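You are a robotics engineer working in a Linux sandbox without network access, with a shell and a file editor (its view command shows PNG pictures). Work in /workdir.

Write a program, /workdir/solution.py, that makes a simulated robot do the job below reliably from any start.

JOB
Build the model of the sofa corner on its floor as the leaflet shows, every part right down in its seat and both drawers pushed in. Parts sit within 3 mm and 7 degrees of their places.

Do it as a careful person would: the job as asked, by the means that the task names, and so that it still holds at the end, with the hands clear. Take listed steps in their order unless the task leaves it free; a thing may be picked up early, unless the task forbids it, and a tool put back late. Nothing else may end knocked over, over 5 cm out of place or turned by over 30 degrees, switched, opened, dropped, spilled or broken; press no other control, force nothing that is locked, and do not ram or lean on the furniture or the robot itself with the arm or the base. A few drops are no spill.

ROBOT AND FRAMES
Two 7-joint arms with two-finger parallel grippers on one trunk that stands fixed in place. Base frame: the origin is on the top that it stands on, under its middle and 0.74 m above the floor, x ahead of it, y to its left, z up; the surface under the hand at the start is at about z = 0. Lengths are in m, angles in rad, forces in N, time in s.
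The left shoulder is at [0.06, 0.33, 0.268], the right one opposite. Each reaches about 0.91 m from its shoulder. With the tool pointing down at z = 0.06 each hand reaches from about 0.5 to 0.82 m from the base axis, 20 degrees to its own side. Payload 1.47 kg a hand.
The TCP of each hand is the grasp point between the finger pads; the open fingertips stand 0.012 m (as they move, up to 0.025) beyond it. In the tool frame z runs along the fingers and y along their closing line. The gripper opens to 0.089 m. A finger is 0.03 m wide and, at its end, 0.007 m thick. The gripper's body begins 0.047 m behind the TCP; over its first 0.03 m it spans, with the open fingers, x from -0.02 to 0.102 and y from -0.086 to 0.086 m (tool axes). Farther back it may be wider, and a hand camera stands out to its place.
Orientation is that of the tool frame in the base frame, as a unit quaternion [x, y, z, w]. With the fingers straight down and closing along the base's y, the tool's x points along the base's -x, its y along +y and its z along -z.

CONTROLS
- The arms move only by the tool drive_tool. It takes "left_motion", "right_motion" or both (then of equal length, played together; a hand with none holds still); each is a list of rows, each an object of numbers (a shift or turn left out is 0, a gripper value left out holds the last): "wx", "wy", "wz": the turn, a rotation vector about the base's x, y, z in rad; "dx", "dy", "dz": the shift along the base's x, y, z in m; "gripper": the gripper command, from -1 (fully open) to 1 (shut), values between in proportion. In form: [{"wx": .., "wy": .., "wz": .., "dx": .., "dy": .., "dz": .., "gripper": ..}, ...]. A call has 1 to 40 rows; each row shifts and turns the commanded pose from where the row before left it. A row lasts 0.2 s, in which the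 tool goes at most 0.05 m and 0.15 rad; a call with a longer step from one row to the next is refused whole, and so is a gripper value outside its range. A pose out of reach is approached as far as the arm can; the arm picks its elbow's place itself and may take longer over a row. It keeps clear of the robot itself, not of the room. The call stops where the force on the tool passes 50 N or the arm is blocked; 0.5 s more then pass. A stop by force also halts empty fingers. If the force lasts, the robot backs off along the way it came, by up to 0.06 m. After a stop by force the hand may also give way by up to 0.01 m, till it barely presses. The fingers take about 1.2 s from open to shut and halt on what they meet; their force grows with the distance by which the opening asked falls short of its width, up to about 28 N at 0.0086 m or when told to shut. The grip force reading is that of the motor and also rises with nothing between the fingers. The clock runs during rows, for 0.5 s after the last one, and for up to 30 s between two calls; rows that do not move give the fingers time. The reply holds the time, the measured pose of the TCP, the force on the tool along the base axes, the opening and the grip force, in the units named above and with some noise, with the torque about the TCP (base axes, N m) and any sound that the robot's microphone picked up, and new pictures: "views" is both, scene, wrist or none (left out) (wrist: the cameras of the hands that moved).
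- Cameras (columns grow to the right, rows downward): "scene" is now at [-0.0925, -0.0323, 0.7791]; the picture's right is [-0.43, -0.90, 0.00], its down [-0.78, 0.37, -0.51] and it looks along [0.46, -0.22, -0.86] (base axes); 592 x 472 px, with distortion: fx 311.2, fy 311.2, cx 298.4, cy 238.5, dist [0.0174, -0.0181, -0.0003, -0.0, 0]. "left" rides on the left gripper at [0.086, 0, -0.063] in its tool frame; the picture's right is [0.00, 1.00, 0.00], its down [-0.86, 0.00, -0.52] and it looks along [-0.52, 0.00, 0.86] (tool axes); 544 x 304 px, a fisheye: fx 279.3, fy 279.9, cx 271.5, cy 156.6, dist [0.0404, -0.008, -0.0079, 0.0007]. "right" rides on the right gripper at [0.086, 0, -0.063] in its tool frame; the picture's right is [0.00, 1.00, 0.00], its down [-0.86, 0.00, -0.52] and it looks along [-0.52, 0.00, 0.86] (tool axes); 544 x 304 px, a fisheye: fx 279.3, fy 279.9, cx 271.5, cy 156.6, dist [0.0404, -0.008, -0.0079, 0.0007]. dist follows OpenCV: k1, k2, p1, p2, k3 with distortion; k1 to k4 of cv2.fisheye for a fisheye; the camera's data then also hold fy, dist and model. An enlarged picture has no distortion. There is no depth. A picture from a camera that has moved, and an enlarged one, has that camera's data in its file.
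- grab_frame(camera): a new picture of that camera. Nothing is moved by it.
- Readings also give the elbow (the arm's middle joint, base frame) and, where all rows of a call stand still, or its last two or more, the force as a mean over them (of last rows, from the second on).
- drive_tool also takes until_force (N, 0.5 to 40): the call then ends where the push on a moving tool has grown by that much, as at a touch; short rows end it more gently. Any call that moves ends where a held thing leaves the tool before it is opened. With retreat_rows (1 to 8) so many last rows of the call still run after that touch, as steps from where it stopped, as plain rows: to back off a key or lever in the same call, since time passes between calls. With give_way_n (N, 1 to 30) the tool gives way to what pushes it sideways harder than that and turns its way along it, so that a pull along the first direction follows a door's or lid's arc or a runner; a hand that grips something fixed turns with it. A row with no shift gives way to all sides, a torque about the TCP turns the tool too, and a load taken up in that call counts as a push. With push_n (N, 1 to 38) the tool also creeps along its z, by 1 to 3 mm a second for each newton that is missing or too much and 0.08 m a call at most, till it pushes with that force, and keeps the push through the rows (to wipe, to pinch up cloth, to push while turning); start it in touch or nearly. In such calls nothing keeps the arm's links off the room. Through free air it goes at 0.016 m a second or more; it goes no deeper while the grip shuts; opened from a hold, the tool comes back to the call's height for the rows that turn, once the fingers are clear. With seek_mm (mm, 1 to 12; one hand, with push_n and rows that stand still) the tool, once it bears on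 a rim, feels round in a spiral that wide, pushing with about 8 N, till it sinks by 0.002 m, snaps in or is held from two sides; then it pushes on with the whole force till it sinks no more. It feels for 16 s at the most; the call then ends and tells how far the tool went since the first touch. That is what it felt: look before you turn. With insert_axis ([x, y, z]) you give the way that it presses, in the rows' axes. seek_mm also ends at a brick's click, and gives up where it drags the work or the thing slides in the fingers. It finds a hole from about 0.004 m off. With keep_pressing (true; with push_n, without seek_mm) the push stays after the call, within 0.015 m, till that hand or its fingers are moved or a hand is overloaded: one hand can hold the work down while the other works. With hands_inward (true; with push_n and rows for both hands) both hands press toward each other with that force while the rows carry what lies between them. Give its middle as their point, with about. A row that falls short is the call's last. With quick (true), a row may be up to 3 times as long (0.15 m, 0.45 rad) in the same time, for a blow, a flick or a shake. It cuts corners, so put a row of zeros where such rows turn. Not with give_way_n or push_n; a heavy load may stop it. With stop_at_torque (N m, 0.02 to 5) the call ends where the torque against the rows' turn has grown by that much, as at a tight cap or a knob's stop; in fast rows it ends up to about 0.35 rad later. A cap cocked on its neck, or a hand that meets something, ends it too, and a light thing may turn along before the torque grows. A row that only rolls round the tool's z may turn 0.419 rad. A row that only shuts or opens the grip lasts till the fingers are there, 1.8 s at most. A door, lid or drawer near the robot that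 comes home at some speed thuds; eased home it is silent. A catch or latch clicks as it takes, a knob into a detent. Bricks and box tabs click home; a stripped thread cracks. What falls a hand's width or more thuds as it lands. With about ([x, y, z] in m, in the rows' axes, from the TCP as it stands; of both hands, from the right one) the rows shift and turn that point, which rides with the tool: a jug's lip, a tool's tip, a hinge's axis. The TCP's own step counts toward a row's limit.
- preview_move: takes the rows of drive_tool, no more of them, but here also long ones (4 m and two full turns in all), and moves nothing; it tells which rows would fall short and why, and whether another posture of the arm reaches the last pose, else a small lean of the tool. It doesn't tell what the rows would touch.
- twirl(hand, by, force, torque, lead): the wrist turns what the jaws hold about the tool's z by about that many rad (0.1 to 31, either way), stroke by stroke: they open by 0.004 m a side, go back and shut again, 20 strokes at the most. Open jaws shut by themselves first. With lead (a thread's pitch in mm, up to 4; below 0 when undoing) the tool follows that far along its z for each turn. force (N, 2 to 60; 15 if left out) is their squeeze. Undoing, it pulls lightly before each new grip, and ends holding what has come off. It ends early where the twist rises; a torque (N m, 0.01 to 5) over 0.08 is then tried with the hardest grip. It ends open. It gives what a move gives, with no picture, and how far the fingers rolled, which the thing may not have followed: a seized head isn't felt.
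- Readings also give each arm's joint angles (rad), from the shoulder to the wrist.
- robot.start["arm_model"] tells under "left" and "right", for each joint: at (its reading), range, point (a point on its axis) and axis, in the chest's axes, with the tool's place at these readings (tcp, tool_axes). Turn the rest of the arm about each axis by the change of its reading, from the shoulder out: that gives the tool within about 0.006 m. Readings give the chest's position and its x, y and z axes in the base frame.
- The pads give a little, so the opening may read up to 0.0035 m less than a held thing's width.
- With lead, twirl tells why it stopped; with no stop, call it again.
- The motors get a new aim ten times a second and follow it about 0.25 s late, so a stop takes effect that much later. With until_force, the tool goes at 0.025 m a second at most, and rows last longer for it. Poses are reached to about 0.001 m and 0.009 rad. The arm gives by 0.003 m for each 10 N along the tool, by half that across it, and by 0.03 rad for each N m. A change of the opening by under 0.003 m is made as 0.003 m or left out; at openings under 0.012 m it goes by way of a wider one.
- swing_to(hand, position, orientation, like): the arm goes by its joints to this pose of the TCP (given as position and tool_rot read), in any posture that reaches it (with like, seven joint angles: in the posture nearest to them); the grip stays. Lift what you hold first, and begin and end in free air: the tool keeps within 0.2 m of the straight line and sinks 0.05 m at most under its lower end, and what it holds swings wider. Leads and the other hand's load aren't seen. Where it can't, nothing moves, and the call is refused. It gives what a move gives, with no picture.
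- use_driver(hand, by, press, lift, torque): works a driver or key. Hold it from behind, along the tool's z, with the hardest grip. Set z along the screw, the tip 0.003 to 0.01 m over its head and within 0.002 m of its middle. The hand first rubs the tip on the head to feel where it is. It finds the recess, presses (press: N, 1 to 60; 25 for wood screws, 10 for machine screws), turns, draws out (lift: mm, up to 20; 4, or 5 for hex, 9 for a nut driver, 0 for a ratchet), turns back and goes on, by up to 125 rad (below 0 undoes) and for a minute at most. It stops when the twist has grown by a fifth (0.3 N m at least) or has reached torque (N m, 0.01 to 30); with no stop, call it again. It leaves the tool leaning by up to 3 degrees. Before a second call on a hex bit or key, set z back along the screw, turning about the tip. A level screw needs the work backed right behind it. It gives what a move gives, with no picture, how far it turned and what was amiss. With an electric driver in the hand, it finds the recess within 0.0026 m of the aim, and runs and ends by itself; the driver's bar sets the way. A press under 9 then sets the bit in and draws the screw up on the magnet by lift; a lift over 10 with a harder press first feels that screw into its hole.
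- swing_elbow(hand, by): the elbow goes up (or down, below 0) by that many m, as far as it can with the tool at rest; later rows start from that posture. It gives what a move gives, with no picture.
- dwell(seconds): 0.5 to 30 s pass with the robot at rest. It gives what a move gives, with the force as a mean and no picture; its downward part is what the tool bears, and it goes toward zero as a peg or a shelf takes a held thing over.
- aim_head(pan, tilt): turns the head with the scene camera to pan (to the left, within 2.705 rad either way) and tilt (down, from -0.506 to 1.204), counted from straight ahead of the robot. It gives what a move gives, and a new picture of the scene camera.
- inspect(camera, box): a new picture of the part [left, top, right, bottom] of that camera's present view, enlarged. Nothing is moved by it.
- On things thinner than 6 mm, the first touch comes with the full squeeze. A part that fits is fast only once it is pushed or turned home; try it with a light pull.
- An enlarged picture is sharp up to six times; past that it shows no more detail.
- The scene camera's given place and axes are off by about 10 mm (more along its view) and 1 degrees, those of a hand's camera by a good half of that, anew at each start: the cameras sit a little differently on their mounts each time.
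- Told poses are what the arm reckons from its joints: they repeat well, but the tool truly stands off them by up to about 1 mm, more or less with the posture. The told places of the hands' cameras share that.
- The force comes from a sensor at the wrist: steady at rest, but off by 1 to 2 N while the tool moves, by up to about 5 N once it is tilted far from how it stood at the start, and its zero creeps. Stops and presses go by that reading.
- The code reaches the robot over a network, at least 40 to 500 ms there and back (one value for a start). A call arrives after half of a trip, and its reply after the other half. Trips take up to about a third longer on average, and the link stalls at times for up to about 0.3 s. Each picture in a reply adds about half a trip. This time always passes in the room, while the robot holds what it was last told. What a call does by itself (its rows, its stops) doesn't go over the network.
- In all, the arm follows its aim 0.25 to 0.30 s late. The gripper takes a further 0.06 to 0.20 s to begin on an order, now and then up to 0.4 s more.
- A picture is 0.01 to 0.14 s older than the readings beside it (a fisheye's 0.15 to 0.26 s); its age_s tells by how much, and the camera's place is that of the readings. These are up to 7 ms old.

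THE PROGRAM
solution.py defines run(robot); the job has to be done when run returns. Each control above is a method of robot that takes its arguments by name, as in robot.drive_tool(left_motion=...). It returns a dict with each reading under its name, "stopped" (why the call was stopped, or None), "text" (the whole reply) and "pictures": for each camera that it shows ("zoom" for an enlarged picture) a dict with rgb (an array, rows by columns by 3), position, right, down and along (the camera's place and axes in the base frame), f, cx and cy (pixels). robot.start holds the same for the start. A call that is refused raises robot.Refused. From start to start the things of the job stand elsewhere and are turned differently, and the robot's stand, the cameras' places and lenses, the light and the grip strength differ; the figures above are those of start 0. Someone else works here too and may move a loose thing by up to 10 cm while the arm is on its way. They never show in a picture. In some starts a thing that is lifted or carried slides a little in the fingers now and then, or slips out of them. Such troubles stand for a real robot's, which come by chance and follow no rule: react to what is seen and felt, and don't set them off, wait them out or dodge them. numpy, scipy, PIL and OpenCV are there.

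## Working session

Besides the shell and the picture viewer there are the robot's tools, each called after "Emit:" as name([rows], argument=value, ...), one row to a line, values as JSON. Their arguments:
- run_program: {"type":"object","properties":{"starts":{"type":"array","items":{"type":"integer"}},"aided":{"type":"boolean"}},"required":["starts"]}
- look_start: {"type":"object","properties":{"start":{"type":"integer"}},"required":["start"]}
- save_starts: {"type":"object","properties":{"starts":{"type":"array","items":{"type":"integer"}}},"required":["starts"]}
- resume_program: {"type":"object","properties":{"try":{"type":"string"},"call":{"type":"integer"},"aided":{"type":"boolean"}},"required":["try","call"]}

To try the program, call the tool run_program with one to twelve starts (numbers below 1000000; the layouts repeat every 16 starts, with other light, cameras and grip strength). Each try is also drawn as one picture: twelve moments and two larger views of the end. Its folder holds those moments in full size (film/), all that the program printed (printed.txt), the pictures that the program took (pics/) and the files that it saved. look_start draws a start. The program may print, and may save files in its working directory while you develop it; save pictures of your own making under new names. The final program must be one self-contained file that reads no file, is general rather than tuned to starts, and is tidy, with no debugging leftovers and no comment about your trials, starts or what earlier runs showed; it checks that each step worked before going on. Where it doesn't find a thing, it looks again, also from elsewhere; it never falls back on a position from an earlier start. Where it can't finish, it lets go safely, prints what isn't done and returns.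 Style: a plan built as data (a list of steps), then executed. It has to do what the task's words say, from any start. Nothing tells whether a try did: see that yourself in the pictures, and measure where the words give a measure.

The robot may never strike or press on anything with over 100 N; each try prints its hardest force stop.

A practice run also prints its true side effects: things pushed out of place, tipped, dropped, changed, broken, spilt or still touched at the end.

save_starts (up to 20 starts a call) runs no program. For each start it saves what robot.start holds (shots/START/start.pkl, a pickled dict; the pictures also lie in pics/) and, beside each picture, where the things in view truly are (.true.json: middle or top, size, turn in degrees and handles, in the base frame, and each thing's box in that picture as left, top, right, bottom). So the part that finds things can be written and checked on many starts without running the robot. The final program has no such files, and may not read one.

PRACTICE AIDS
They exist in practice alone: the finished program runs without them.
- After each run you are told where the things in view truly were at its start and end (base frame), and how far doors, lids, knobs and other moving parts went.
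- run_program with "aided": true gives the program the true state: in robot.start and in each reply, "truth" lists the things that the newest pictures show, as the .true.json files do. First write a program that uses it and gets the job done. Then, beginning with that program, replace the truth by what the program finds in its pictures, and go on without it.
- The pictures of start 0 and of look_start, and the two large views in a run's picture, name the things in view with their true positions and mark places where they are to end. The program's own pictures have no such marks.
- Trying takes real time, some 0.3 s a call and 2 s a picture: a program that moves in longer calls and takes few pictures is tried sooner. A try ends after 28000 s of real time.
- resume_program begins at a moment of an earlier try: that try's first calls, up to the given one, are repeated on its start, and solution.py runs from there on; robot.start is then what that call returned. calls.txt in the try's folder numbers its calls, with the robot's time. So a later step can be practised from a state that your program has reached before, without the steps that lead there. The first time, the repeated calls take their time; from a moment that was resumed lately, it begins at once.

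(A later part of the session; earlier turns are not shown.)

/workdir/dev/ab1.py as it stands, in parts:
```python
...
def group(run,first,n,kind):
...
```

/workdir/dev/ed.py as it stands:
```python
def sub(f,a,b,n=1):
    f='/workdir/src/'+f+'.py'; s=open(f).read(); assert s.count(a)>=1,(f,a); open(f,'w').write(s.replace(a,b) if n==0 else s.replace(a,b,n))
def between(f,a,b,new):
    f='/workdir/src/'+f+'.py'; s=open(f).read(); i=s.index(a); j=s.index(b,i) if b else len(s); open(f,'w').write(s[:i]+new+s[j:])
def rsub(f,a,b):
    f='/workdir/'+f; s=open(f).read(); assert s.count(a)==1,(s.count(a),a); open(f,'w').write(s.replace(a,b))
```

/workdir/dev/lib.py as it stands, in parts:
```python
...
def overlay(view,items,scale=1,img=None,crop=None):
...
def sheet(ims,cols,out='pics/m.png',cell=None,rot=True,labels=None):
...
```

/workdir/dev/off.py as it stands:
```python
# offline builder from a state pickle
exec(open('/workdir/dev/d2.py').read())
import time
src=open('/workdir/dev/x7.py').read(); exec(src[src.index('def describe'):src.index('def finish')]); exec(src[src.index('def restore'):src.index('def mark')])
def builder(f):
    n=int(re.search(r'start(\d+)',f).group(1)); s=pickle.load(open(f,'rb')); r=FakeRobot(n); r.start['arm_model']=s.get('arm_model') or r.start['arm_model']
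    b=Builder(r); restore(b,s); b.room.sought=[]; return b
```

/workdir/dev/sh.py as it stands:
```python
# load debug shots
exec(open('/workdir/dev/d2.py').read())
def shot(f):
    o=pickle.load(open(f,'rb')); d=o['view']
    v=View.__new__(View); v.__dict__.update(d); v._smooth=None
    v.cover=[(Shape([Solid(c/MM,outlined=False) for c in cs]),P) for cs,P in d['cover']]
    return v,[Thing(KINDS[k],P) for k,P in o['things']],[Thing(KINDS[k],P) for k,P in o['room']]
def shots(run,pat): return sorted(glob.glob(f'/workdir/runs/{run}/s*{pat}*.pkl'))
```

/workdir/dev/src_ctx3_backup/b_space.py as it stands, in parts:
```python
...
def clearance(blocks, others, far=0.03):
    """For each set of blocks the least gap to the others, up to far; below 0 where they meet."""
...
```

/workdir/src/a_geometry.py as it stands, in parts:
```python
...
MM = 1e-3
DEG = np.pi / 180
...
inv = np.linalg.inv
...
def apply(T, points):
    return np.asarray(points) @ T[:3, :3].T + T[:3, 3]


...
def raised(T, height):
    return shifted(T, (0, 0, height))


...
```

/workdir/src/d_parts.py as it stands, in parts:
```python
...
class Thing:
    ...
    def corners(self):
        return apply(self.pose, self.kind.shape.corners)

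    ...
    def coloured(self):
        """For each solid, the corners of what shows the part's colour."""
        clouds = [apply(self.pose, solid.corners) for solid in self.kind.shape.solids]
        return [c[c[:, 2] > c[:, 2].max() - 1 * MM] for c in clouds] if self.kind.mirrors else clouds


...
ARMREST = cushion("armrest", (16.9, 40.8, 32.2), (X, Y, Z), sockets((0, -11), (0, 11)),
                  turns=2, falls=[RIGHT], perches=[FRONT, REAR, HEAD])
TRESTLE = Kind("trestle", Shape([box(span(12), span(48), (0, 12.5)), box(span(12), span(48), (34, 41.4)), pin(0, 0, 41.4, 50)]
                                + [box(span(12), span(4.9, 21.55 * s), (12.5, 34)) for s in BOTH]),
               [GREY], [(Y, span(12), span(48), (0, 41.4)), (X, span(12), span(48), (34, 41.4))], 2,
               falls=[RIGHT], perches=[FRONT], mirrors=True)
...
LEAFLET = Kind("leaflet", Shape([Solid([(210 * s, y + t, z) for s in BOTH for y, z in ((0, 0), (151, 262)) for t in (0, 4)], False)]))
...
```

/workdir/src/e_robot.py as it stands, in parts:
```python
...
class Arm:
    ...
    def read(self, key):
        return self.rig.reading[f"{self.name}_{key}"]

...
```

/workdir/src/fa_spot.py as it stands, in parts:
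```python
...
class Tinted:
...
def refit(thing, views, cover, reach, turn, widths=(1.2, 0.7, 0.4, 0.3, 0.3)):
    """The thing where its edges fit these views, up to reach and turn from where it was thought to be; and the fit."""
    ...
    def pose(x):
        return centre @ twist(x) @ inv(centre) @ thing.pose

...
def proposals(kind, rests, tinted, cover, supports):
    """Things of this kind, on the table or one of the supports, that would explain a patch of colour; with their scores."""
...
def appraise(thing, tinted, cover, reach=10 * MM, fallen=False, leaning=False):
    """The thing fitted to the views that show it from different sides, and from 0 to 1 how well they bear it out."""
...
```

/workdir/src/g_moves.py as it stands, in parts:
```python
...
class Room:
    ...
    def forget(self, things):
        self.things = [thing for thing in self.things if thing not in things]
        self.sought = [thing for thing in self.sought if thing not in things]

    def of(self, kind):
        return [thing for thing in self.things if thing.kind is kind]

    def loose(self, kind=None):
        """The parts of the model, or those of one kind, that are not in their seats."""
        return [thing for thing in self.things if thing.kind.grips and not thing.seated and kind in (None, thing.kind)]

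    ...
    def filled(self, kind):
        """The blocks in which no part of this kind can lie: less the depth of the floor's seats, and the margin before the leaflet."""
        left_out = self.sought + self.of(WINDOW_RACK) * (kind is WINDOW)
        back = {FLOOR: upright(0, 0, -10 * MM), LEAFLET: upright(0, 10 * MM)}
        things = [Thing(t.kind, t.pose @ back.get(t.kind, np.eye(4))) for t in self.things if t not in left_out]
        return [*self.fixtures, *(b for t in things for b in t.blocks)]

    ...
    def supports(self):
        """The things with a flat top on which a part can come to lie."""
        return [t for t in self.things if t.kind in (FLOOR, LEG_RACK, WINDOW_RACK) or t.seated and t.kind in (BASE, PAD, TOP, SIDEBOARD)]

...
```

```bash
cd /workdir && cat > dev/ab2.py <<'EOF'
exec(open('/workdir/dev/ab1.py').read().split("if __name__")[0])
for run,first,kind in (('060_start106',125,TRESTLE),('060_start84',82,ARMREST)):
    b,V,T=group(run,first,3,kind)
    b.room.forget([t for t in b.room.loose(kind) if t.fallen])
    cover=b.room.cover(); taken=b.room.filled(kind)
    print('leaflet',b.room.of(LEAFLET)[0].pose[:3,3]*1e3)
    P=proposals(kind,kind.rests,T,cover,b.room.supports()); out=[]
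    for s,t in P[:5]:
        for rise in (0,0.004,0.008):
            m,u=appraise(Thing(kind,raised(t.pose,rise)),T,cover,fallen=True,leaning=True)
            print(rise,round(m,2),u.middle*1e3,u.pose[2,:3],getattr(u,'info',None),round(clearance(u.blocks,taken)*1e3,1),round(u.corners[:,2].min()*1e3,1)); out.append((m,u))
    u=max(out,key=lambda p:p[0])[1]
    sheet([overlay(v,[(u.kind.shape,u.pose)],2,crop=60) for v in V]+[overlay(v,[(LEAFLET.shape,b.room.of(LEAFLET)[0].pose)],1) for v in V],3,cell=400)
    import shutil; shutil.copy('/workdir/pics/m.png',f'/workdir/pics/m_{kind.name}.png') if os.path.exists('/workdir/pics/m.png') else None
EOF
grep -n "def sheet" -A12 dev/*.py | head -30; python dev/ab2.py
```

```text
dev/lib.py:15:def sheet(ims,cols,out='pics/m.png',cell=None,rot=True,labels=None):
dev/lib.py-16-    ims=[np.ascontiguousarray(i[::-1,::-1] if rot else i) for i in ims]
dev/lib.py-17-    if cell: ims=[cv2.resize(i,None,fx=cell/max(i.shape[:2]),fy=cell/max(i.shape[:2]),interpolation=cv2.INTER_AREA if cell<max(i.shape[:2]) else cv2.INTER_CUBIC) for i in ims]
dev/lib.py-18-    H=max(i.shape[0] for i in ims); W=max(i.shape[1] for i in ims); M=np.zeros((-(-len(ims)//cols)*H,cols*W,3),np.uint8)
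dev/lib.py-19-    for k,i in enumerate(ims):
dev/lib.py-20-        if labels: cv2.putText(i,str(labels[k]),(3,14),0,0.45,(0,0,255),1)
dev/lib.py-21-        M[k//cols*H:k//cols*H+i.shape[0],k%cols*W:k%cols*W+i.shape[1]]=i
dev/lib.py-22-    cv2.imwrite(out,M)
leaflet [ 530.89 -250.82    0.  ]
0 0.18 [ 262.77 -510.28   13.01] [-0.97 -0.25  0.06] ([0.0, 0.0, 0.34], 0.9) -0.3 -0.2
0.004 0.18 [ 262.78 -510.28   13.01] [-0.97 -0.25  0.06] ([0.0, 0.0, 0.34], 0.9) -0.3 -0.2
0.008 0.18 [ 262.77 -510.29   13.01] [-0.97 -0.25  0.06] ([0.0, 0.0, 0.34], 0.9) -0.3 -0.3
0 0.18 [ 262.77 -510.29   13.01] [-0.97 -0.25  0.06] ([0.0, 0.0, 0.34], 0.9) -0.3 -0.2
0.004 0.18 [ 262.77 -510.3    13.01] [-0.97 -0.25  0.06] ([0.0, 0.0, 0.34], 0.9) -0.3 -0.3
0.008 0.18 [ 262.77 -510.29   13.01] [-0.97 -0.25  0.06] ([0.0, 0.0, 0.34], 0.9) -0.3 -0.3
0 0.06 [ 260.78 -527.63   24.  ] [0. 1. 0.] ([0.15, -0.06, 0.49], 0.4) -8.5 0.0
0.004 0.04 [ 250.71 -523.42   30.26] [ 0.13  0.94 -0.33] ([0.05, 0.12, -0.03], 0.54) -2.5 1.6
0.008 0.08 [ 256.34 -525.77   32.  ] [0. 1. 0.] ([0.21, 0.21, 0.49], 0.42) -0.5 8.0
0 0.02 [ 254.55 -505.24   24.  ] [0. 1. 0.] ([-0.25, -0.34, -0.07], 0.43) -1.8 -0.0
0.004 0.02 [ 256.81 -506.38   28.  ] [0. 1. 0.] ([-0.32, -0.51, -0.07], 0.44) -4.2 4.0
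0.008 0.01 [ 256.06 -505.44   32.  ] [0. 1. 0.] ([-0.25, -0.5, -0.08], 0.41) -0.5 8.0
0 0.07 [ 247.82 -521.37   28.18] [-0.1   0.93  0.35] ([-0.05, -0.14, 0.31], 0.56) -3.6 -3.6
0.004 0.08 [ 252.64 -525.06   28.  ] [0. 1. 0.] ([0.37, 0.25, 0.27], 0.43) -2.3 4.0
0.008 0.1 [ 251.08 -524.19   32.  ] [0. 1. 0.] ([0.22, 0.44, 0.27], 0.46) -0.2 8.0Traceback (most recent call last):
  File "/workdir/dev/ab2.py", line 14, in <module>
    import shutil; shutil.copy('/workdir/pics/m.png',f'/workdir/pics/m_{kind.name}.png') if os.path.exists('/workdir/pics/m.png') else None
                                                                                            ^^
NameError: name 'os' is not defined. Did you mean: 's'? Or did you forget to import 'os'?
```

```bash
cd /workdir && cp -r src dev/src_060 && python - <<'EOF'
exec(open('/workdir/dev/ed.py').read())
sub('d_parts','''        clouds = [apply(self.pose, solid.corners) for solid in self.kind.shape.solids]
        return [c[c[:, 2] > c[:, 2].max() - 1 * MM] for c in clouds] if self.kind.mirrors else clouds
''','''        clouds, up = [solid.corners for solid in self.kind.shape.solids], self.pose[2, :3]
        if self.kind.mirrors:
            faces = np.diag(np.sign(up))[:, np.abs(up) > 0.5]
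            clouds = [c[(c @ faces > (c @ faces).max(0) - 1 * MM).any(1)] for c in clouds]
        return [apply(self.pose, cloud) for cloud in clouds]
''')
EOF
sed -i 's/^    import shutil.*/    import shutil; shutil.copy("pics\/m.png",f"pics\/m_{kind.name}.png")/' dev/ab2.py; python dev/ab2.py
```

```text
leaflet [ 530.89 -250.82    0.  ]
0 0.68 [ 262.77 -510.28   13.01] [-0.97 -0.25  0.06] ([0.82, 0.79, 0.64], 0.9) -0.3 -0.2
0.004 0.68 [ 262.78 -510.28   13.01] [-0.97 -0.25  0.06] ([0.81, 0.79, 0.64], 0.9) -0.3 -0.2
0.008 0.68 [ 262.77 -510.29   13.01] [-0.97 -0.25  0.06] ([0.82, 0.79, 0.67], 0.9) -0.3 -0.3
0 0.68 [ 262.77 -510.29   13.01] [-0.97 -0.25  0.06] ([0.82, 0.79, 0.64], 0.9) -0.3 -0.2
0.004 0.68 [ 262.77 -510.3    13.01] [-0.97 -0.25  0.06] ([0.82, 0.79, 0.67], 0.9) -0.3 -0.3
0.008 0.68 [ 262.77 -510.29   13.01] [-0.97 -0.25  0.06] ([0.82, 0.79, 0.67], 0.9) -0.3 -0.3
0 0.06 [ 260.78 -527.63   24.  ] [0. 1. 0.] ([0.15, -0.06, 0.49], 0.4) -8.5 0.0
0.004 0.16 [ 250.71 -523.42   30.26] [ 0.13  0.94 -0.33] ([0.33, 0.43, 0.39], 0.54) -2.5 1.6
0.008 0.08 [ 256.34 -525.77   32.  ] [0. 1. 0.] ([0.21, 0.21, 0.49], 0.42) -0.5 8.0
0 0.02 [ 254.55 -505.24   24.  ] [0. 1. 0.] ([-0.25, -0.34, -0.07], 0.43) -1.8 -0.0
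0.004 0.02 [ 256.81 -506.38   28.  ] [0. 1. 0.] ([-0.32, -0.51, -0.07], 0.44) -4.2 4.0
0.008 0.01 [ 256.06 -505.44   32.  ] [0. 1. 0.] ([-0.25, -0.5, -0.08], 0.41) -0.5 8.0
0 0.18 [ 247.82 -521.37   28.18] [-0.1   0.93  0.35] ([0.38, 0.62, 0.19], 0.56) -3.6 -3.6
0.004 0.08 [ 252.64 -525.06   28.  ] [0. 1. 0.] ([0.37, 0.25, 0.27], 0.43) -2.3 4.0
0.008 0.1 [ 251.08 -524.19   32.  ] [0. 1. 0.] ([0.22, 0.44, 0.27], 0.46) -0.2 8.0
leaflet [527.8  -28.38   0.  ]
0 0.28 [518.53  33.46  16.1 ] [0. 0. 1.] ([0.83, 0.56], 0.61) -12.0 0.0
0.004 0.33 [517.87  35.36  17.91] [0.19 0.01 0.98] ([0.82, 0.52, 0.44], 0.67) -11.7 1.1
0.008 0.4 [515.33  36.67  20.38] [ 0.15 -0.27  0.95] ([0.78, 0.51], 0.74) -13.6 -0.0
0 0.29 [518.19  33.43  16.1 ] [0. 0. 1.] ([0.83, 0.58], 0.61) -12.0 0.0
0.004 0.19 [524.46  34.7   17.95] [ 0.15 -0.03  0.99] ([0.55, 0.52, 0.0], 0.6) -15.8 0.9
0.008 0.27 [525.9   39.44  24.29] [ 0.23 -0.08  0.97] ([0.23, 0.42], 0.76) -14.6 6.3
0 0.17 [513.13  37.09  20.4 ] [-0.  1. -0.] ([0.77, 0.51, 0.64], 0.47) -6.4 -0.0
0.004 0.2 [512.47  38.31  24.4 ] [0. 1. 0.] ([0.77, 0.48, 0.64], 0.5) -6.5 4.0
0.008 0.15 [517.29  41.12  28.4 ] [-0.  1. -0.] ([0.37, 0.52, 0.52], 0.47) -4.0 8.0
0 0.18 [513.27  37.2   20.4 ] [ 0. -1.  0.] ([0.78, 0.51, 0.64], 0.47) -6.6 -0.0
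0.004 0.19 [515.24  38.84  24.4 ] [ 0. -1.  0.] ([0.72, 0.52, 0.58], 0.48) -8.0 4.0
0.008 0.17 [517.61  41.19  28.4 ] [ 0. -1.  0.] ([0.33, 0.51, 0.51], 0.51) -4.0 8.0
0 0.47 [516.57  38.67  18.99] [ 0.38  0.93 -0.  ] ([0.61, 0.65, 0.81], 0.75) -15.1 -1.9
0.004 0.46 [516.43  38.73  19.23] [0.37 0.93 0.02] ([0.61, 0.66, 0.82], 0.74) -15.2 -1.9
0.008 0.81 [514.67  36.75  21.23] [ 0.59  0.8  -0.01] ([0.8, 0.74, 0.85], 0.99) -12.4 1.3
```

View /workdir/pics/m_armrest.png

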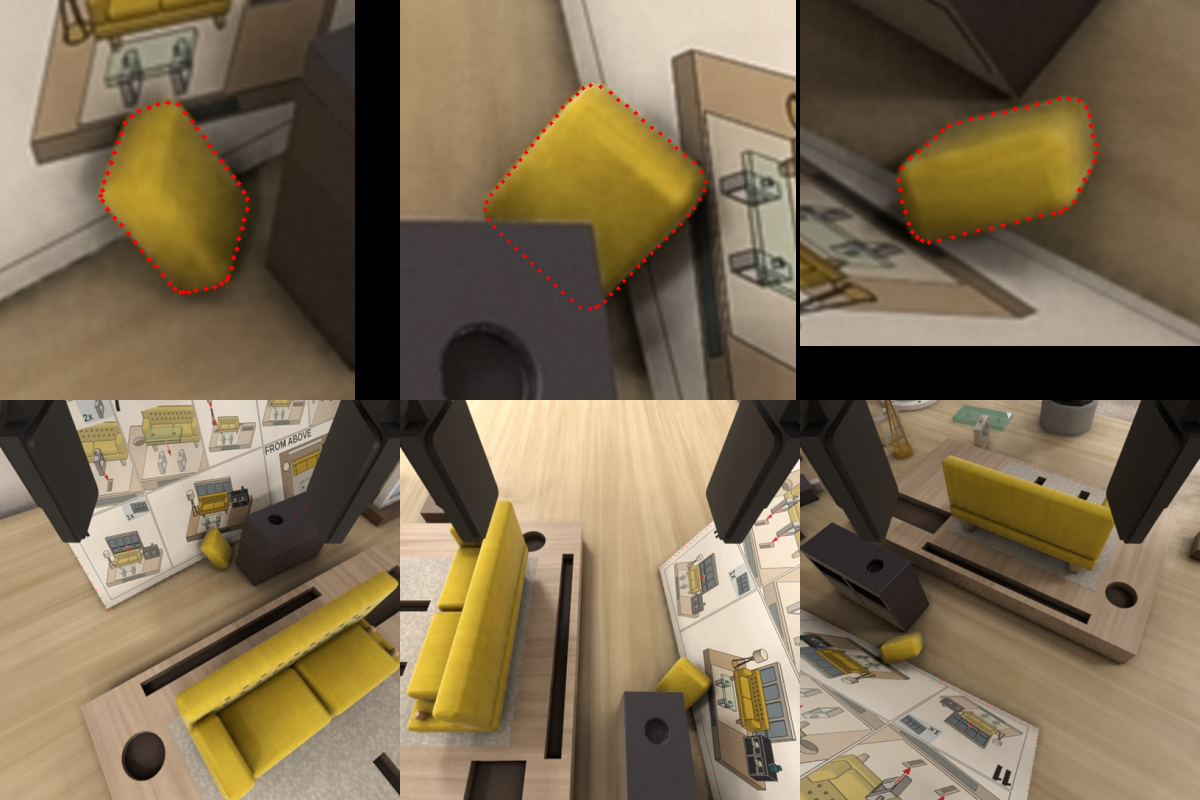

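```bash
cd /workdir && grep -h "^leaflet" runs/060_start*/log.txt; cat src/i_grasp.py
```

```text
leaflet [ 613.69 -249.99  131.  ] 0.98 1.00
leaflet [-5.3  -1.08 -0.  ] 0.95
leaflet [ 619.18 -285.29  131.  ] 0.98 1.00
leaflet [-5.08 -1.01  0.  ] 0.93
leaflet [612.47 -71.55 131.  ] 0.97 1.00
leaflet [-4.21  0.06  0.  ] 0.91
leaflet [608.62 -20.89 131.  ] 0.94 1.00
leaflet [-3.52 -2.03  0.  ] 0.89
leaflet [ 572.04 -237.83  131.  ] 0.99 1.00
leaflet [-4.38 -0.78  0.  ] 0.94
leaflet [ 614.3 -249.5  131. ] 0.98 1.00
leaflet [-5.09 -1.56  0.  ] 0.95


# ---------------------------------------------------------------------------
# Choosing the hand, the grasp and the way for carrying a part
# ---------------------------------------------------------------------------

PAD_HALF, PAD_LENGTH = 15 * MM, 30 * MM
STEEPEST = 62 * DEG
MARGINS = {9 * MM: 0.0, 5 * MM: 0.15, 2.5 * MM: 0.5}      # how far each finger stands off the part, and the cost
LEAST_ROOM = 1.4 * MM
BERTHS = 21 * MM, 8 * MM    # the room between the hand and the robot's body: what it always allows, and what it may
IN_PLACE, IN_LINE = 3 * MM, 4 * DEG
PITCHES = 15, 5         # degrees between the holds that are tried, at first and in a tight place
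EVERY = slice(None)
REGRIP = 4.0            # the cost of one more carry


@dataclass
class Holds:
    """Ways to hold a part: tool frames in its frame, with the width gripped, the cost and a number for each orientation."""
    frames: np.ndarray
    widths: np.ndarray
    costs: np.ndarray
    groups: np.ndarray


@functools.cache
def holds_of(kind, pitch):
    """The holds on a kind of part, at so many degrees from one another round each closing line."""
    found, group = [], 0
    for rank, (axis, *ranges) in enumerate(kind.grips):
        low, high = np.array(ranges).T * MM
        width, size = high[axis] - low[axis], (high - low) * (np.arange(3) != axis)
        cells = np.clip(size // MM, 1, 40).astype(int)
        face = (np.indices(cells).reshape(3, -1).T + 0.5) / cells * size - size / 2
        area = np.prod(np.delete(size, axis))
        signs = (1,) if kind.turns == ROUND and axis != Z else BOTH
        angles = (0,) if kind.turns == ROUND and axis == Z else np.arange(0, 360, pitch) * DEG
        for sign, angle in itertools.product(signs, angles):
            y = sign * np.eye(3)[axis]
            z = Rotation.from_rotvec(angle * y).apply(np.roll(y, 1))
            turn = np.c_[np.cross(y, z), y, z]
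            across, _, along = (face @ turn).T
            spacing = max(4 * MM if area > 100e-6 else 2 * MM, across.max() / 10)
            shift, tip = grid((min(across.max() + 9 * MM, 0.05), spacing), (14 * MM, 2 * MM)).T
            tip = tip + 18 * MM - np.abs(size @ np.abs(z)) / 2
            touch = (np.abs(across - shift[:, None]) < PAD_HALF) & (np.abs(along - tip[:, None] + PAD_LENGTH / 2) < PAD_LENGTH / 2)
            share = touch.mean(1) * area / min(area, 420e-6)
            middle = touch @ face / np.maximum(touch.sum(1, keepdims=True), 1)
            lever = norm((middle + (low + high) / 2 - kind.shape.middle)[:, :2], axis=1)
            cost = 1.5 * np.clip(1 - share, 0, 1) + lever / 0.04 + 0.4 * np.abs(middle @ turn[:, 0] - shift) / PAD_HALF + 0.4 * rank
            cost += 0.2 * np.abs(tip - middle @ z - 9 * MM) / PAD_LENGTH
            frames = np.tile(frame(turn=turn), (len(tip), 1, 1))
            frames[:, :3, 3] = (low + high) / 2 + np.outer(shift, turn[:, 0]) + np.outer(tip - fingertip(width), z)
            good = touch.mean(1) > min(0.5, 45e-6 / area)
            for gap in (width + 2 * MM, width + 10 * MM):
                good &= clearance(carried(frames, hand_blocks(gap)), kind.blocks, 2 * MM) > 0.4 * MM
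            good &= clearance(carried(frames, hand_blocks(width)[6:]), kind.blocks, 6 * MM) > 5 * MM
            found.append((frames[good], np.full(good.sum(), width), cost[good], np.full(good.sum(), group)))
            group += 1
    return Holds(*map(np.concatenate, zip(*found)))


def spins(turns):
    count = 24 if turns == ROUND else turns
    return np.array([upright(0, 0, 0, 2 * np.pi * k / count) for k in range(count)])


def hand_room(tools, gaps, obstacles, far=8 * MM):
    """The least clearance of the hand at these frames, with the fingers at any of the gaps."""
    batches = np.array_split(tools, 1 + tools.size // 50000)
    return np.min([np.concatenate([clearance(carried(batch, hand_blocks(gap)), obstacles, far) for batch in batches]) for gap in gaps], 0)


def stances(tools, widths, obstacles):
    """The cost of standing at each tool frame (a row for each hold), and the best opening of the fingers there."""
    tilt = np.arccos(np.clip(-tools[..., 2, 2], -1, 1))
    lean = np.abs(tools[..., 2, 1])
    usable = (tilt < STEEPEST) & (lean < 0.55)
    costs, openings = np.full(usable.shape, np.inf), np.zeros(usable.shape)
    for width in np.unique(widths):
        these = usable & (widths == width)[:, None]
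        height, shut = hand_room(tools[these], [width], [TABLE]), hand_room(tools[these], [width], obstacles)
        for margin, price in MARGINS.items():
            gap = min(width + 2 * margin, OPEN)
            room = np.minimum(shut, hand_room(tools[these], [gap], obstacles))
            low = np.minimum(height, hand_room(tools[these], [gap], [TABLE]))
            cost = price + 1.2 * (1 - room / (8 * MM)) ** 2 + 0.6 * np.clip(1 - low / (4 * MM), 0, 1) + (1.2 * tilt + 3 * lean)[these]
            cost[np.minimum(room, low) < LEAST_ROOM] = np.inf
            openings[these] = np.where(cost < costs[these], gap, openings[these])
            costs[these] = np.minimum(cost, costs[these])
    return costs, openings


def outlook(holds, pose, turns, usable, obstacles):
    """The tool frames of the usable holds on a part at this pose, a column for each turn; their costs and openings."""
    tools = pose @ spins(turns) @ holds.frames[usable, None]
    return tools, *stances(tools, holds.widths[usable], obstacles)


@functools.cache
def table_holds(kind, pitch):
    """For each way that a part can rest, the holds in which it can be taken from the bare table."""
    return [np.flatnonzero(np.isfinite(outlook(holds_of(kind, pitch), rest, own_turns(kind), EVERY, [])[1]).any(1)) for rest in kind.rests]


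def own_turns(kind):
    """In how many turns a loose part may be taken to stand."""
    return ROUND if kind.turns == ROUND else 1


def unpropped(thing):
    """The pose in which the thing lies where nothing props it up."""
    rest = thing.kind.lying_on(-thing.pose[2, :3])
    if rest[2, :3] @ thing.pose[2, :3] > np.cos(10 * DEG):
        return thing.pose
    return upright(*thing.middle[:2], max(thing.corners[:, 2].min(), 0), yaw_of(thing.pose @ inv(rest))) @ rest


def shoving_tools(thing, way):
    """Frames of the shut hand with its tip on the ground close behind a thing, or on top of a flat or leaning one; and their costs."""
    low, high = thing.corners[:, 2].min(), thing.corners[:, 2].max()
    rear = ((thing.middle - thing.corners) @ way).max()
    points = [(*(thing.middle - back * way)[:2], low) for back in np.arange(10 * MM, rear + 25 * MM, 7 * MM)]
    if high - low < 0.7 * np.median(thing.kind.shape.high - thing.kind.shape.low) or unpropped(thing) is not thing.pose:
        points += [(*thing.middle[:2], z) for z in np.arange(high, thing.middle[2], -3 * MM)]
    leans = [(0, 0, 0)] + [(lean * np.cos(a), lean * np.sin(a), 0) for lean in (0.35, 0.65, 0.95) for a in np.arange(0, 360, 45) * DEG]
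    turns = np.array([frame(turn=lean) @ pointing_down((0, 0, 0), yaw) for lean in leans for yaw in np.arange(0, 360, 30) * DEG])
    lowest = np.c_[np.clip(-10 * turns[:, 2, :2], -1, 1) * (16 * MM, 7 * MM), np.full(len(turns), fingertip(0))]
    turns[:, :3, 3] = -np.einsum("nij,nj->ni", turns[:, :3, :3], lowest)
    tools = np.concatenate([frame(point) @ turns for point in points])
    costs = np.arccos(np.clip(-tools[:, 2, 2], -1, 1)) + np.repeat([0.5 * (z == low) for _, _, z in points], len(turns))
    pads = hand_blocks(0.0)[[0, 3]]
    here, ahead = (clearance(carried(shifted(tools, step * way), pads), thing.blocks) for step in (0, 9 * MM))
    close = (hand_room(raised(tools, 3 * MM), [0.0], thing.blocks) > 2 * MM) & (np.minimum(here, ahead) < 1.5 * MM)
    return tools[close], costs[close]


@dataclass
class Target:
    """Where a part is to go: its pose, the way of its last straight move, and in how many turns it may stand there."""
    pose: np.ndarray
    turns: int
    entry: np.ndarray


def roughly(pose):
    return tuple(np.round(pose.ravel(), 2))


def standing_place(kind, pose):
    return Target(pose, own_turns(kind), -2 * MM * UP)


def in_place(thing, target):
    """The pose of the seat if the thing stands in it, else None."""
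    poses = target.pose @ spins(target.turns)
    pose = poses[np.argmax(np.einsum("nij,ij->n", poses[:, :3, :3], thing.pose[:3, :3]))]
    off = step_between(pose, thing.pose)
    turn = off[3:5] if target.turns == ROUND else off[3:]
    return pose if norm(off[:3]) < IN_PLACE and norm(turn) < IN_LINE else None


@dataclass
class Carry:
    arm: Arm
    thing: Thing
    width: float
    spin: np.ndarray        # how a round thing is taken to be turned where it stands
    hold: np.ndarray        # the tool in the thing's frame
    opening: float
    look: float             # how far above the grasp the hand stops to look
    landing: np.ndarray     # the thing's pose at the end
    standoff: np.ndarray    # from there to where the carrying ends
    release: float
    purpose: str = "seat"       # or "set down", or "shove"
    origin: np.ndarray = None   # where the thing was taken from

    @property
    def grasp(self):
        return self.thing.pose @ self.spin @ self.hold

    @property
    def lined_up(self):
        """Whether the thing already lies on a level way into its seat, from which it can't be lifted."""
        off = step_between(self.landing, self.thing.pose)
        nearest_point = np.clip(off[:3] @ self.standoff / (self.standoff @ self.standoff), 0, 1) * self.standoff
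        return is_level(self.standoff) and norm(off[:3] - nearest_point) < 8 * MM and norm(off[3:]) < 0.4

    @property
    def stances(self):
        """The arm and its tool frame at the two ends."""
        return [(self.arm, self.grasp), (self.arm, self.landing @ self.hold)]


class Planner:
    def __init__(self, room, mover):
        self.room, self.mover = room, mover
        self.begin()

    def begin(self, bold=False):
        """Forget what has been tried. A bold planner tries more grasps, also close to the robot's body."""
        self.failures, self.used_places, self.shoves = [], set(), []
        self.berth, self.pitch, self.blindness = BERTHS[bold], PITCHES[bold], (np.inf, REGRIP)[bold]

    def choose(self, parts, target):
        """The carry that best brings one of these parts nearer to the target, or None.

        A part that lies on the model goes first, and what lies in the way at the target is taken away before.
        """
        model = Thing(parts[0].kind, target.pose)
        strays = sorted((thing for thing in self.room.loose() if self.room.floor.lies_under(thing.middle)),
                        key=lambda thing: norm(thing.middle - model.middle))
        parts = [thing for thing in strays if thing in parts][:1] or parts
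        way_in = np.vstack([carried(shifted(target.pose, -share * target.entry), model.kind.blocks) for share in (0, 1, 2)])
        in_the_way = [thing for thing in strays if thing not in parts and clearance(thing.blocks, way_in) < 3 * MM]
        makeshifts = [(self.shove, parts), (self.clearing, parts)][::1 if len(self.shoves) < 2 else -1]
        plans = [(self.removal, in_the_way), (self.shove, in_the_way), (functools.partial(self.carry, target=target), parts),
                 (functools.partial(self.detour, target=target), parts), (self.removal, [t for t in strays if t not in parts]), *makeshifts]
        return next(filter(None, (plan(thing) for plan, things in plans for thing in things)), None)

    def misgivings(self, arm, tools):
        """The cost of standing near where this arm has failed; twice in much the same way, or often, rules it out."""
        total = np.zeros(len(tools))
        for failed in (tool for who, tool in self.failures if who is arm):
            angle = np.arccos(np.clip((np.einsum("nij,ij->n", tools[:, :3, :3], failed[:3, :3]) - 1) / 2, -1, 1))
            total += np.exp(-(norm(tools[:, :3, 3] - failed[:3, 3], axis=1) / 0.08) ** 4) * (0.22 + 0.5 * np.exp(-(angle / 0.5) ** 2))
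        return np.where(total < 1, 4 * total, np.inf)

    def reach_costs(self, arm, tools, costs, openings, groups):
        """The costs of these stances with what is awkward in them for this arm, and its last joint's angle."""
        costs, obstacles = costs.copy(), self.mover.obstacles(arm)
        for gap in np.unique(openings[np.isfinite(costs)]):
            these = np.isfinite(costs) & (openings == gap)
            room = hand_room(tools[these], [gap], self.mover.robot_blocks(arm), 0.03)
            costs[these] += np.where(room > self.berth, np.interp(room, (0, BERTHS[0], 0.03), (12, 1, 0)), np.inf)
            costs[these] += self.misgivings(arm, tools[these])
        result, roll = np.full(costs.shape, np.inf), np.zeros(costs.shape)
        cells = [(rows, rows[costs[rows, column].argmin()], column) for rows in (np.flatnonzero(groups == g) for g in np.unique(groups))
                 for column in range(costs.shape[1]) if np.isfinite(costs[rows, column]).any()]
        if cells:
            goals = np.array([tools[row, column] for _, row, column in cells])
            q, miss = arm.chain.solve(goals, arm.chain.above(goals), 14)
            room = self.mover.arm_room(arm, q, obstacles)
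            reach = norm(arm.chain.forward(q)[1][:, 4] - arm.chain.points[0], axis=1)
            cost = np.clip(1 - room / 0.02, 0, 1) + np.clip(reach - 0.5, 0, 1) / 0.2 + 0.1 * np.abs(q[:, 6]) + 0.15 * arm.parked
            for (rows, _, column), c, angle in zip(cells, np.where((miss < 1 * MM) & (room >= 0), cost, np.inf), q[:, 6]):
                result[rows, column], roll[rows, column] = c, angle
        return costs + result, roll

    def standoff(self, thing, target):
        """The shortest step back from the target that leaves the thing clear of everything."""
        obstacles = self.room.blocks([thing])
        for more in np.arange(12, 120, 4) * MM:
            step = -target.entry - more * unit(target.entry)
            if clearance(carried(shifted(target.pose, step), thing.kind.bulk), obstacles) > 6 * MM:
                break
        return step

    def outlook(self, thing, place, usable):
        """The outlook at a place. On a level way into a seat, the camera has to be ahead of the fingers to see it."""
        holds, obstacles = holds_of(thing.kind, self.pitch), self.room.blocks([thing])[1:]
        tools, costs, openings = outlook(holds, place.pose, place.turns, usable, obstacles)
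        if is_level(place.entry):
            costs[tools[..., :3, 0] @ unit(place.entry) < 0.5] += self.blindness
        return tools, costs, openings

    def options(self, thing, target):
        """The grasps that suit both ends, best first."""
        kind, holds, obstacles = thing.kind, holds_of(thing.kind, self.pitch), self.room.blocks([thing])[1:]
        picks, pick_costs, openings = self.outlook(thing, standing_place(kind, thing.pose), EVERY)
        usable = np.flatnonzero(np.isfinite(pick_costs).any(1))
        places, place_costs, releases = self.outlook(thing, target, usable)
        picks, pick_costs, openings, groups = picks[usable], pick_costs[usable], openings[usable], holds.groups[usable]
        pick_costs[np.isinf(place_costs).all(1)] = np.inf
        open_ones = np.isfinite(pick_costs)
        sight_lines = capsule(picks[open_ones, :3] @ (*CAMERA_PLACE, 1), thing.middle, 0.0)
        pick_costs[open_ones] += 1.5 * (clearance(sight_lines[:, None], obstacles, 4 * MM) < 3 * MM)
        standoff, found = self.standoff(thing, target), []
        for arm in self.mover.working_arms:
            pick, pick_roll = self.reach_costs(arm, picks, pick_costs, openings, groups)
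            place, place_roll = self.reach_costs(arm, places, place_costs, releases, groups)
            for rows in (np.flatnonzero(groups == group) for group in np.unique(groups)):
                total = ((holds.costs[usable[rows], None] + pick[rows])[:, :, None] + place[rows, None]
                         + 0.1 * np.abs(pick_roll[rows, :, None] - place_roll[rows, None]))
                found += [(total[:, i, j].min(), arm, rows[total[:, i, j].argmin()], i, j) for i, j in np.argwhere(np.isfinite(total).any(0))]
        for _, arm, row, i, j in sorted(found, key=lambda option: option[0]):
            yield Carry(arm, thing, holds.widths[usable[row]], spins(own_turns(kind))[i], holds.frames[usable[row]],
                        openings[row, i], 0.0, target.pose @ spins(target.turns)[j], standoff, releases[row, j])

    def carry(self, thing, target, tries=14):
        """A way to take the thing to the target in one grasp, or None."""
        barred = set()
        for carry in self.options(thing, target):
            ends = [(end, arm, carry.width, *np.round(tool[:3, :3].ravel() * 6)) for end, (arm, tool) in enumerate(carry.stances)]
            if barred.isdisjoint(ends):
                q = self.reach_grasp(carry)
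                if q is not None and self.reach_landing(carry, q):
                    return carry
                barred.add(ends[q is not None])
                if len(barred) >= tries:
                    break
        return None

    def reach_grasp(self, carry):
        """The arm's posture at the grasp if it gets there, by way of a halt above it."""
        arm, grasp = carry.arm, carry.grasp
        tips = apply(grasp, (0, 0, fingertip(carry.opening)))[2]
        for above in (0.035, 0.06, 0.02, 0.1):
            carry.look = carry.thing.corners[:, 2].max() + above - tips
            for _, q in self.mover.approaches(arm, raised(grasp, carry.look), carry.opening)[:1]:
                return self.mover.line(arm, raised(grasp, carry.look), q, grasp)
        return None

    def reach_landing(self, carry, q):
        place = carry.landing @ carry.hold
        hover = shifted(place, carry.standoff)
        if carry.lined_up:
            return self.mover.line(carry.arm, carry.grasp, q, hover) is not None
        routes = self.mover.routes(carry.arm, carry.grasp, q, hover, carry.width, (carry.thing, inv(carry.hold)))
        return any(self.mover.line(carry.arm, hover, q, place) is not None for _, q in routes[:2])

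    def free_spots(self, thing, near):
        """Points on the bare table with room round them, those near a point first."""
        spots = grid((0.24, 0.03), (0.6, 0.03), (0, 1)) + (0.34, 0, 0)
        posts = capsule(spots, spots + 0.15 * UP, thing.kind.shape.radius)[:, None]
        room = clearance(posts, self.room.blocks([thing])[1:], 0.09)
        chosen = []
        for index in np.argsort(norm(spots - near, axis=1) - 5 * room):
            if len(chosen) < 4 and room[index] > 0.01 and all(norm(spots[index] - other) > 0.1 for other in chosen):
                chosen.append(spots[index])
        return chosen

    def prospects(self, thing, place, usable):
        """The cost of each arm's taking the thing in each hold at this place, the hold's own cost halved."""
        holds = holds_of(thing.kind, self.pitch)
        tools, costs, openings = self.outlook(thing, place, usable)
        result = np.full((len(self.mover.working_arms), len(holds.costs)), np.inf, np.float32)
        for row, arm in zip(result, self.mover.working_arms):
            row[usable] = self.reach_costs(arm, tools, costs, openings, holds.groups[usable])[0].min(1)
        return (result + holds.costs / 2).ravel()

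    def stopovers(self, thing, target, rest_count):
        """Places on the table by way of which the thing gets to the target, best first; and which lead straight there."""
        kind = thing.kind
        here, goal = self.prospects(thing, standing_place(kind, thing.pose), EVERY), self.prospects(thing, target, EVERY)
        between = np.array([0.42, np.clip((thing.middle[1] + target.pose[1, 3]) / 2, -0.2, 0.2), 0])
        places, costs = [], []
        for spot, rest in itertools.product(self.free_spots(thing, between), range(rest_count)):
            model = Thing(kind, kind.rests[rest])
            for yaw in (0,) if spins_freely(model) else np.array((-90, 0, 90, 180)) * DEG:
                pose = upright(*spot, yaw) @ model.pose
                if roughly(pose) not in self.used_places:
                    places.append(standing_place(kind, pose))
                    costs.append(self.prospects(thing, places[-1], table_holds(kind, self.pitch)[rest]) + 0.2 * (rest > len(kind.falls)))
        costs = np.reshape(costs, (len(places), len(here)))
        direct = to_go = (costs + goal).min(1)
        links = np.array([(costs + other).min(1) for other in costs]) + REGRIP
        for _ in range(3 * bool(places)):
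            to_go = np.minimum(to_go, (links + to_go).min(1))
        total = (costs + here).min(1) + to_go
        return [(places[k], to_go[k] == direct[k]) for k in np.argsort(total)[:np.isfinite(total).sum()]]

    def could_go_on(self, thing, place, target):
        """Whether the thing could be taken to the target from another place."""
        pose, thing.pose = thing.pose, place.pose
        try:
            return self.carry(thing, target, 4) is not None
        finally:
            thing.pose = pose

    def detour(self, thing, target):
        """A carry to a free place from which the target is easier to reach, or None."""
        for rest_count in (1, len(thing.kind.rests))[int(thing.pose[2, 2] < 0.9):]:
            for place, direct in self.stopovers(thing, target, rest_count)[:8]:
                carry = self.carry(thing, place, 4)
                if carry and (not direct or self.could_go_on(thing, place, target)):
                    self.used_places.add(roughly(place.pose))
                    carry.purpose = "set down"
                    return carry
        return None

    def removal(self, thing):
        """A carry that takes the thing to a free place, or None."""
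        return self.detour(thing, standing_place(thing.kind, thing.pose))

    def clearing(self, thing):
        """A carry that takes a loose neighbour of the thing out of the hand's way, or None."""
        def nearness(other):
            return clearance(other.blocks, thing.blocks, 0.2) - 0.5 * other.top

        others = [other for other in self.room.loose() if other is not thing and other.kind is not WINDOW and nearness(other) < 0.05]
        return next(filter(None, map(self.removal, sorted(others, key=nearness))), None)

    def sweeps(self, thing):
        """The short, free ways over its support after which the thing can be gripped, best first, as frames along each."""
        holds, obstacles = holds_of(thing.kind, PITCHES[0]), self.room.blocks([thing])[1:]
        steps = grid((0.09, 0.015), (0.09, 0.015), (0, 1))
        sweeps = np.array([[frame(share * step) for share in np.linspace(0, 1, 8)] for step in steps if 0.02 < norm(step) < 0.11])
        gaps = clearance(carried(sweeps @ raised(thing.pose, 2 * MM), thing.kind.bulk), obstacles)
        sweeps = sweeps[(gaps >= np.minimum(gaps[:, :1] - 0.2 * MM, 4 * MM)).all(1)]
        lying = unpropped(thing)
        usable = np.flatnonzero(np.isfinite(outlook(holds, lying, 1, EVERY, [])[1]))
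        usable = usable[::1 + len(usable) // 300]
        tools = sweeps[:, -1] @ lying @ holds.frames[usable, None]
        costs = stances(tools, holds.widths[usable], obstacles)[0] + holds.costs[usable, None]
        costs += 60 * (0.06 - hand_room(tools, [OPEN / 2], [*TRUNK, *(arm.chain.column for arm in self.mover.rig.arms)], 0.06))
        costs = costs.min(0, initial=np.inf) + 10 * norm(sweeps[:, -1, :3, 3], axis=1)
        return sweeps[np.argsort(costs)[:np.isfinite(costs).sum()]]

    def shove(self, thing):
        """A way, not yet tried, to shift the thing with the shut fingers to where the hand has more room; or None."""
        obstacles = self.room.blocks([thing])[1:]
        for sweep in self.sweeps(thing):
            course = thing.middle, apply(sweep[-1], thing.middle)
            if any(norm(np.subtract(course, tried), axis=1).max() < 0.01 for tried in self.shoves):
                continue
            tools, costs = shoving_tools(thing, unit(sweep[-1, :3, 3]))
            for along in sweep:
                room = hand_room(raised(along @ tools, 4 * MM), [0.0], obstacles)
                tools, costs = tools[room > 2.5 * MM], (costs - room / (8 * MM) / len(sweep))[room > 2.5 * MM]
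            ends, found = np.stack([tools, sweep[-1] @ tools], 1), []
            for arm in self.mover.working_arms:
                total = self.reach_costs(arm, ends, np.c_[costs, costs], np.zeros(ends.shape[:2]), np.arange(len(ends)))[0].sum(1)
                found += [(cost, arm, tool) for cost, tool in zip(total, tools) if cost < np.inf]
            for _, arm, tool in sorted(found, key=lambda option: option[0])[:5]:
                carry = Carry(arm, thing, 0.0, np.eye(4), inv(thing.pose) @ tool, 0.0, 0.0, sweep[-1] @ thing.pose, 0 * UP, 0.0, "shove")
                q = self.reach_grasp(carry)
                if q is not None and self.mover.line(arm, tool, q, sweep[-1] @ tool) is not None:
                    self.shoves.append(course)
                    return carry
        return None
```

```bash
cd /workdir && cat > dev/ab3.py <<'EOF'
exec(open('/workdir/dev/ab1.py').read().split("if __name__")[0])
run,first,kind=('060_start84',82,ARMREST)
b,V,T=group(run,first,3,kind)
b.room.forget([t for t in b.room.loose(kind) if t.fallen])
cover=b.room.cover(); taken=b.room.filled(kind)
P=proposals(kind,kind.rests,T,cover,b.room.supports())
m,u=appraise(Thing(kind,raised(P[4][1].pose,0.008)),T,cover,fallen=True,leaning=True); print(m)
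pickle.dump(u.pose,open('dev/lean84.pkl','wb'))
for t in b.room.things:
    c=[round(clearance(u.blocks,[x])*1e3,1) for x in t.blocks]
    if min(c)<10: print(t.kind.name,c)
L=b.room.of(LEAFLET)[0]; print((apply(inv(L.pose),u.corners)*1e3).round().astype(int).tolist())
for v in V:
    f,r=refit(L,[v],b.room.cover([L]),0.012,3*DEG,(8,5,4,2)); print((f.middle-L.middle)*1e3,r.match,r.seen)
sheet([overlay(v,[(LEAFLET.shape,L.pose)],3) for v in V],3,cell=700)
EOF
python dev/ab3.py; sed -n 1,177p src/b_space.py | head -80
```

```text
0.808590196486668
leaflet [np.float64(-4.3), np.float64(-12.4), np.float64(30.0)]
sideboard [np.float64(6.3)]
[[-49, -3, 6], [-49, -4, 4], [-50, -6, 3], [-51, -7, 2], [-51, -2, 5], [-51, -3, 2], [-52, -6, 2], [-53, -2, 3], [-54, -4, 2], [-55, -3, 3], [-74, -23, 5], [-73, -24, 4], [-71, -24, 2], [-69, -23, 2], [-75, -22, 4], [-73, -22, 2], [-71, -21, 1], [-74, -20, 3], [-72, -19, 2], [-73, -18, 3], [-62, 12, 32], [-63, 12, 33], [-65, 12, 35], [-67, 11, 35], [-64, 13, 31], [-66, 13, 32], [-68, 12, 34], [-66, 13, 30], [-68, 12, 31], [-67, 12, 30], [-87, -9, 32], [-87, -8, 33], [-87, -6, 34], [-85, -4, 35], [-87, -7, 31], [-88, -5, 32], [-86, -4, 33], [-87, -5, 29], [-86, -3, 31], [-86, -4, 29], [-45, -8, 11], [-45, -9, 9], [-45, -11, 8], [-46, -13, 8], [-44, -10, 12], [-44, -12, 10], [-46, -13, 9], [-45, -12, 13], [-45, -14, 12], [-46, -13, 13], [-69, -29, 10], [-68, -29, 9], [-66, -29, 8], [-65, -28, 7], [-68, -30, 12], [-66, -30, 10], [-64, -29, 9], [-66, -30, 13], [-64, -29, 11], [-64, -29, 13], [-58, 6, 37], [-59, 7, 39], [-61, 7, 40], [-62, 6, 40], [-57, 5, 38], [-59, 5, 40], [-61, 4, 41], [-58, 3, 39], [-60, 2, 41], [-59, 1, 40], [-82, -14, 37], [-83, -13, 38], [-82, -11, 40], [-81, -10, 40], [-81, -15, 38], [-81, -14, 40], [-80, -11, 41], [-79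, -15, 39], [-78, -13, 40], [-77, -14, 39]]
[4.24 1.05 0.  ] 0.8950203191718449 0.14699974029884721
[1.86 5.07 0.  ] 0.9021721208970321 0.21162867233039834
[ 0.29 -9.47  0.  ] 0.9581873573197209 0.19824963161030926


# ---------------------------------------------------------------------------
# Room taken up by things: blocks with round edges, each a 5 x 3 array of
# middle, three half sides and radius
# ---------------------------------------------------------------------------

def block(x, y, z, radius=0.0):
    """A block over the ranges x, y and z (mm)."""
    low, high = np.sort([x, y, z], axis=1).T * MM
    return np.vstack([(low + high) / 2, np.diag((high - low) / 2 - radius * MM), [radius * MM, 0, 0]])


def capsule(a, b, radius):
    a, b = np.broadcast_arrays(np.asarray(a, float), b)
    return np.stack([(a + b) / 2, (b - a) / 2, 0 * a, 0 * a, 0 * a + (radius, 0, 0)], -2)


def carried(T, blocks):
    """The blocks at one frame, or at each of many."""
    moved = np.asarray(blocks) @ np.swapaxes(T[..., None, :3, :3], -1, -2)
    moved[..., 0, :] += T[..., None, :3, 3]
    moved[..., 4, :] = np.asarray(blocks)[..., 4, :]
    return moved


def as_cover(blocks):
    """The blocks as things that hide what lies behind them: (shape, pose) pairs."""
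    signs = np.array(list(itertools.product(BOTH, repeat=3)))
    ball = unit(np.array([v for v in itertools.product((-1, 0, 1), repeat=3) if any(v)], float))
    clouds = [(b[0] + signs @ b[1:4])[:, None] + 1.05 * b[4, 0] * ball for b in blocks]
    return [(Shape([Solid(np.unique(cloud.reshape(-1, 3) / MM, axis=0), outlined=False)]), np.eye(4)) for cloud in clouds]


def nearest(blocks, points):
    """The points of the blocks' cores that are nearest to these."""
    middle, sides = blocks[..., 0, :], blocks[..., 1:4, :]
    share = np.einsum("...ij,...j->...i", sides, points - middle) / (dot(sides, sides) + 1e-12)
    return middle + np.einsum("...i,...ij->...j", np.clip(share, -1, 1), sides)


def clearance(blocks, others, far=0.03):
    """For each set of blocks the least gap to the others, up to far; below 0 where they meet."""
    flat = blocks.reshape(-1, 5, 3)
    gaps = np.full(len(flat), far)
    extent = np.abs(flat[:, 1:4]).sum(1) + flat[:, 4, :1] + far
    low, high = (flat[:, 0] - extent).T.copy(), (flat[:, 0] + extent).T.copy()
    for other in others:
        size = np.abs(other[1:4]).sum(0) + other[4, 0]
        near = np.flatnonzero((low < (other[0] + size)[:, None]).all(0) & (high > (other[0] - size)[:, None]).all(0))
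        if not len(near):
            continue
        a = flat[near]
        here = a[:, 0]
        for _ in range(4):
            there = nearest(other, here)
            here = nearest(a, there)
        sides = np.concatenate([a[:, 1:4], np.broadcast_to(other[1:4], (len(a), 3, 3))], 1)
        axes = unit(np.concatenate([sides, (here - there)[:, None]], 1).round(7))
        apart = np.abs(dot(axes, (a[:, 0] - other[0])[:, None])) - np.abs(axes @ sides.transpose(0, 2, 1)).sum(2)
        apart = np.where(dot(axes, axes) > 0.5, apart, -far).max(1)
        gaps[near] = np.minimum(gaps[near], apart - a[:, 4, 0] - other[4, 0])
    return gaps.reshape(blocks.shape[:-2]).min(-1)


# ---------------------------------------------------------------------------
# The hand and the arm
# ---------------------------------------------------------------------------

OPEN = 0.0888
DOWN = frame(turn=(0, np.pi, 0))


def fingertip(gap):
    """How far the fingertips stand beyond the TCP."""
    return np.sqrt(0.0575 ** 2 - (gap / 2 - 0.008) ** 2) - 0.0326


def finger_ranges(gap):
    inner, tip = gap / 2 / MM, fingertip(gap) / MM
```

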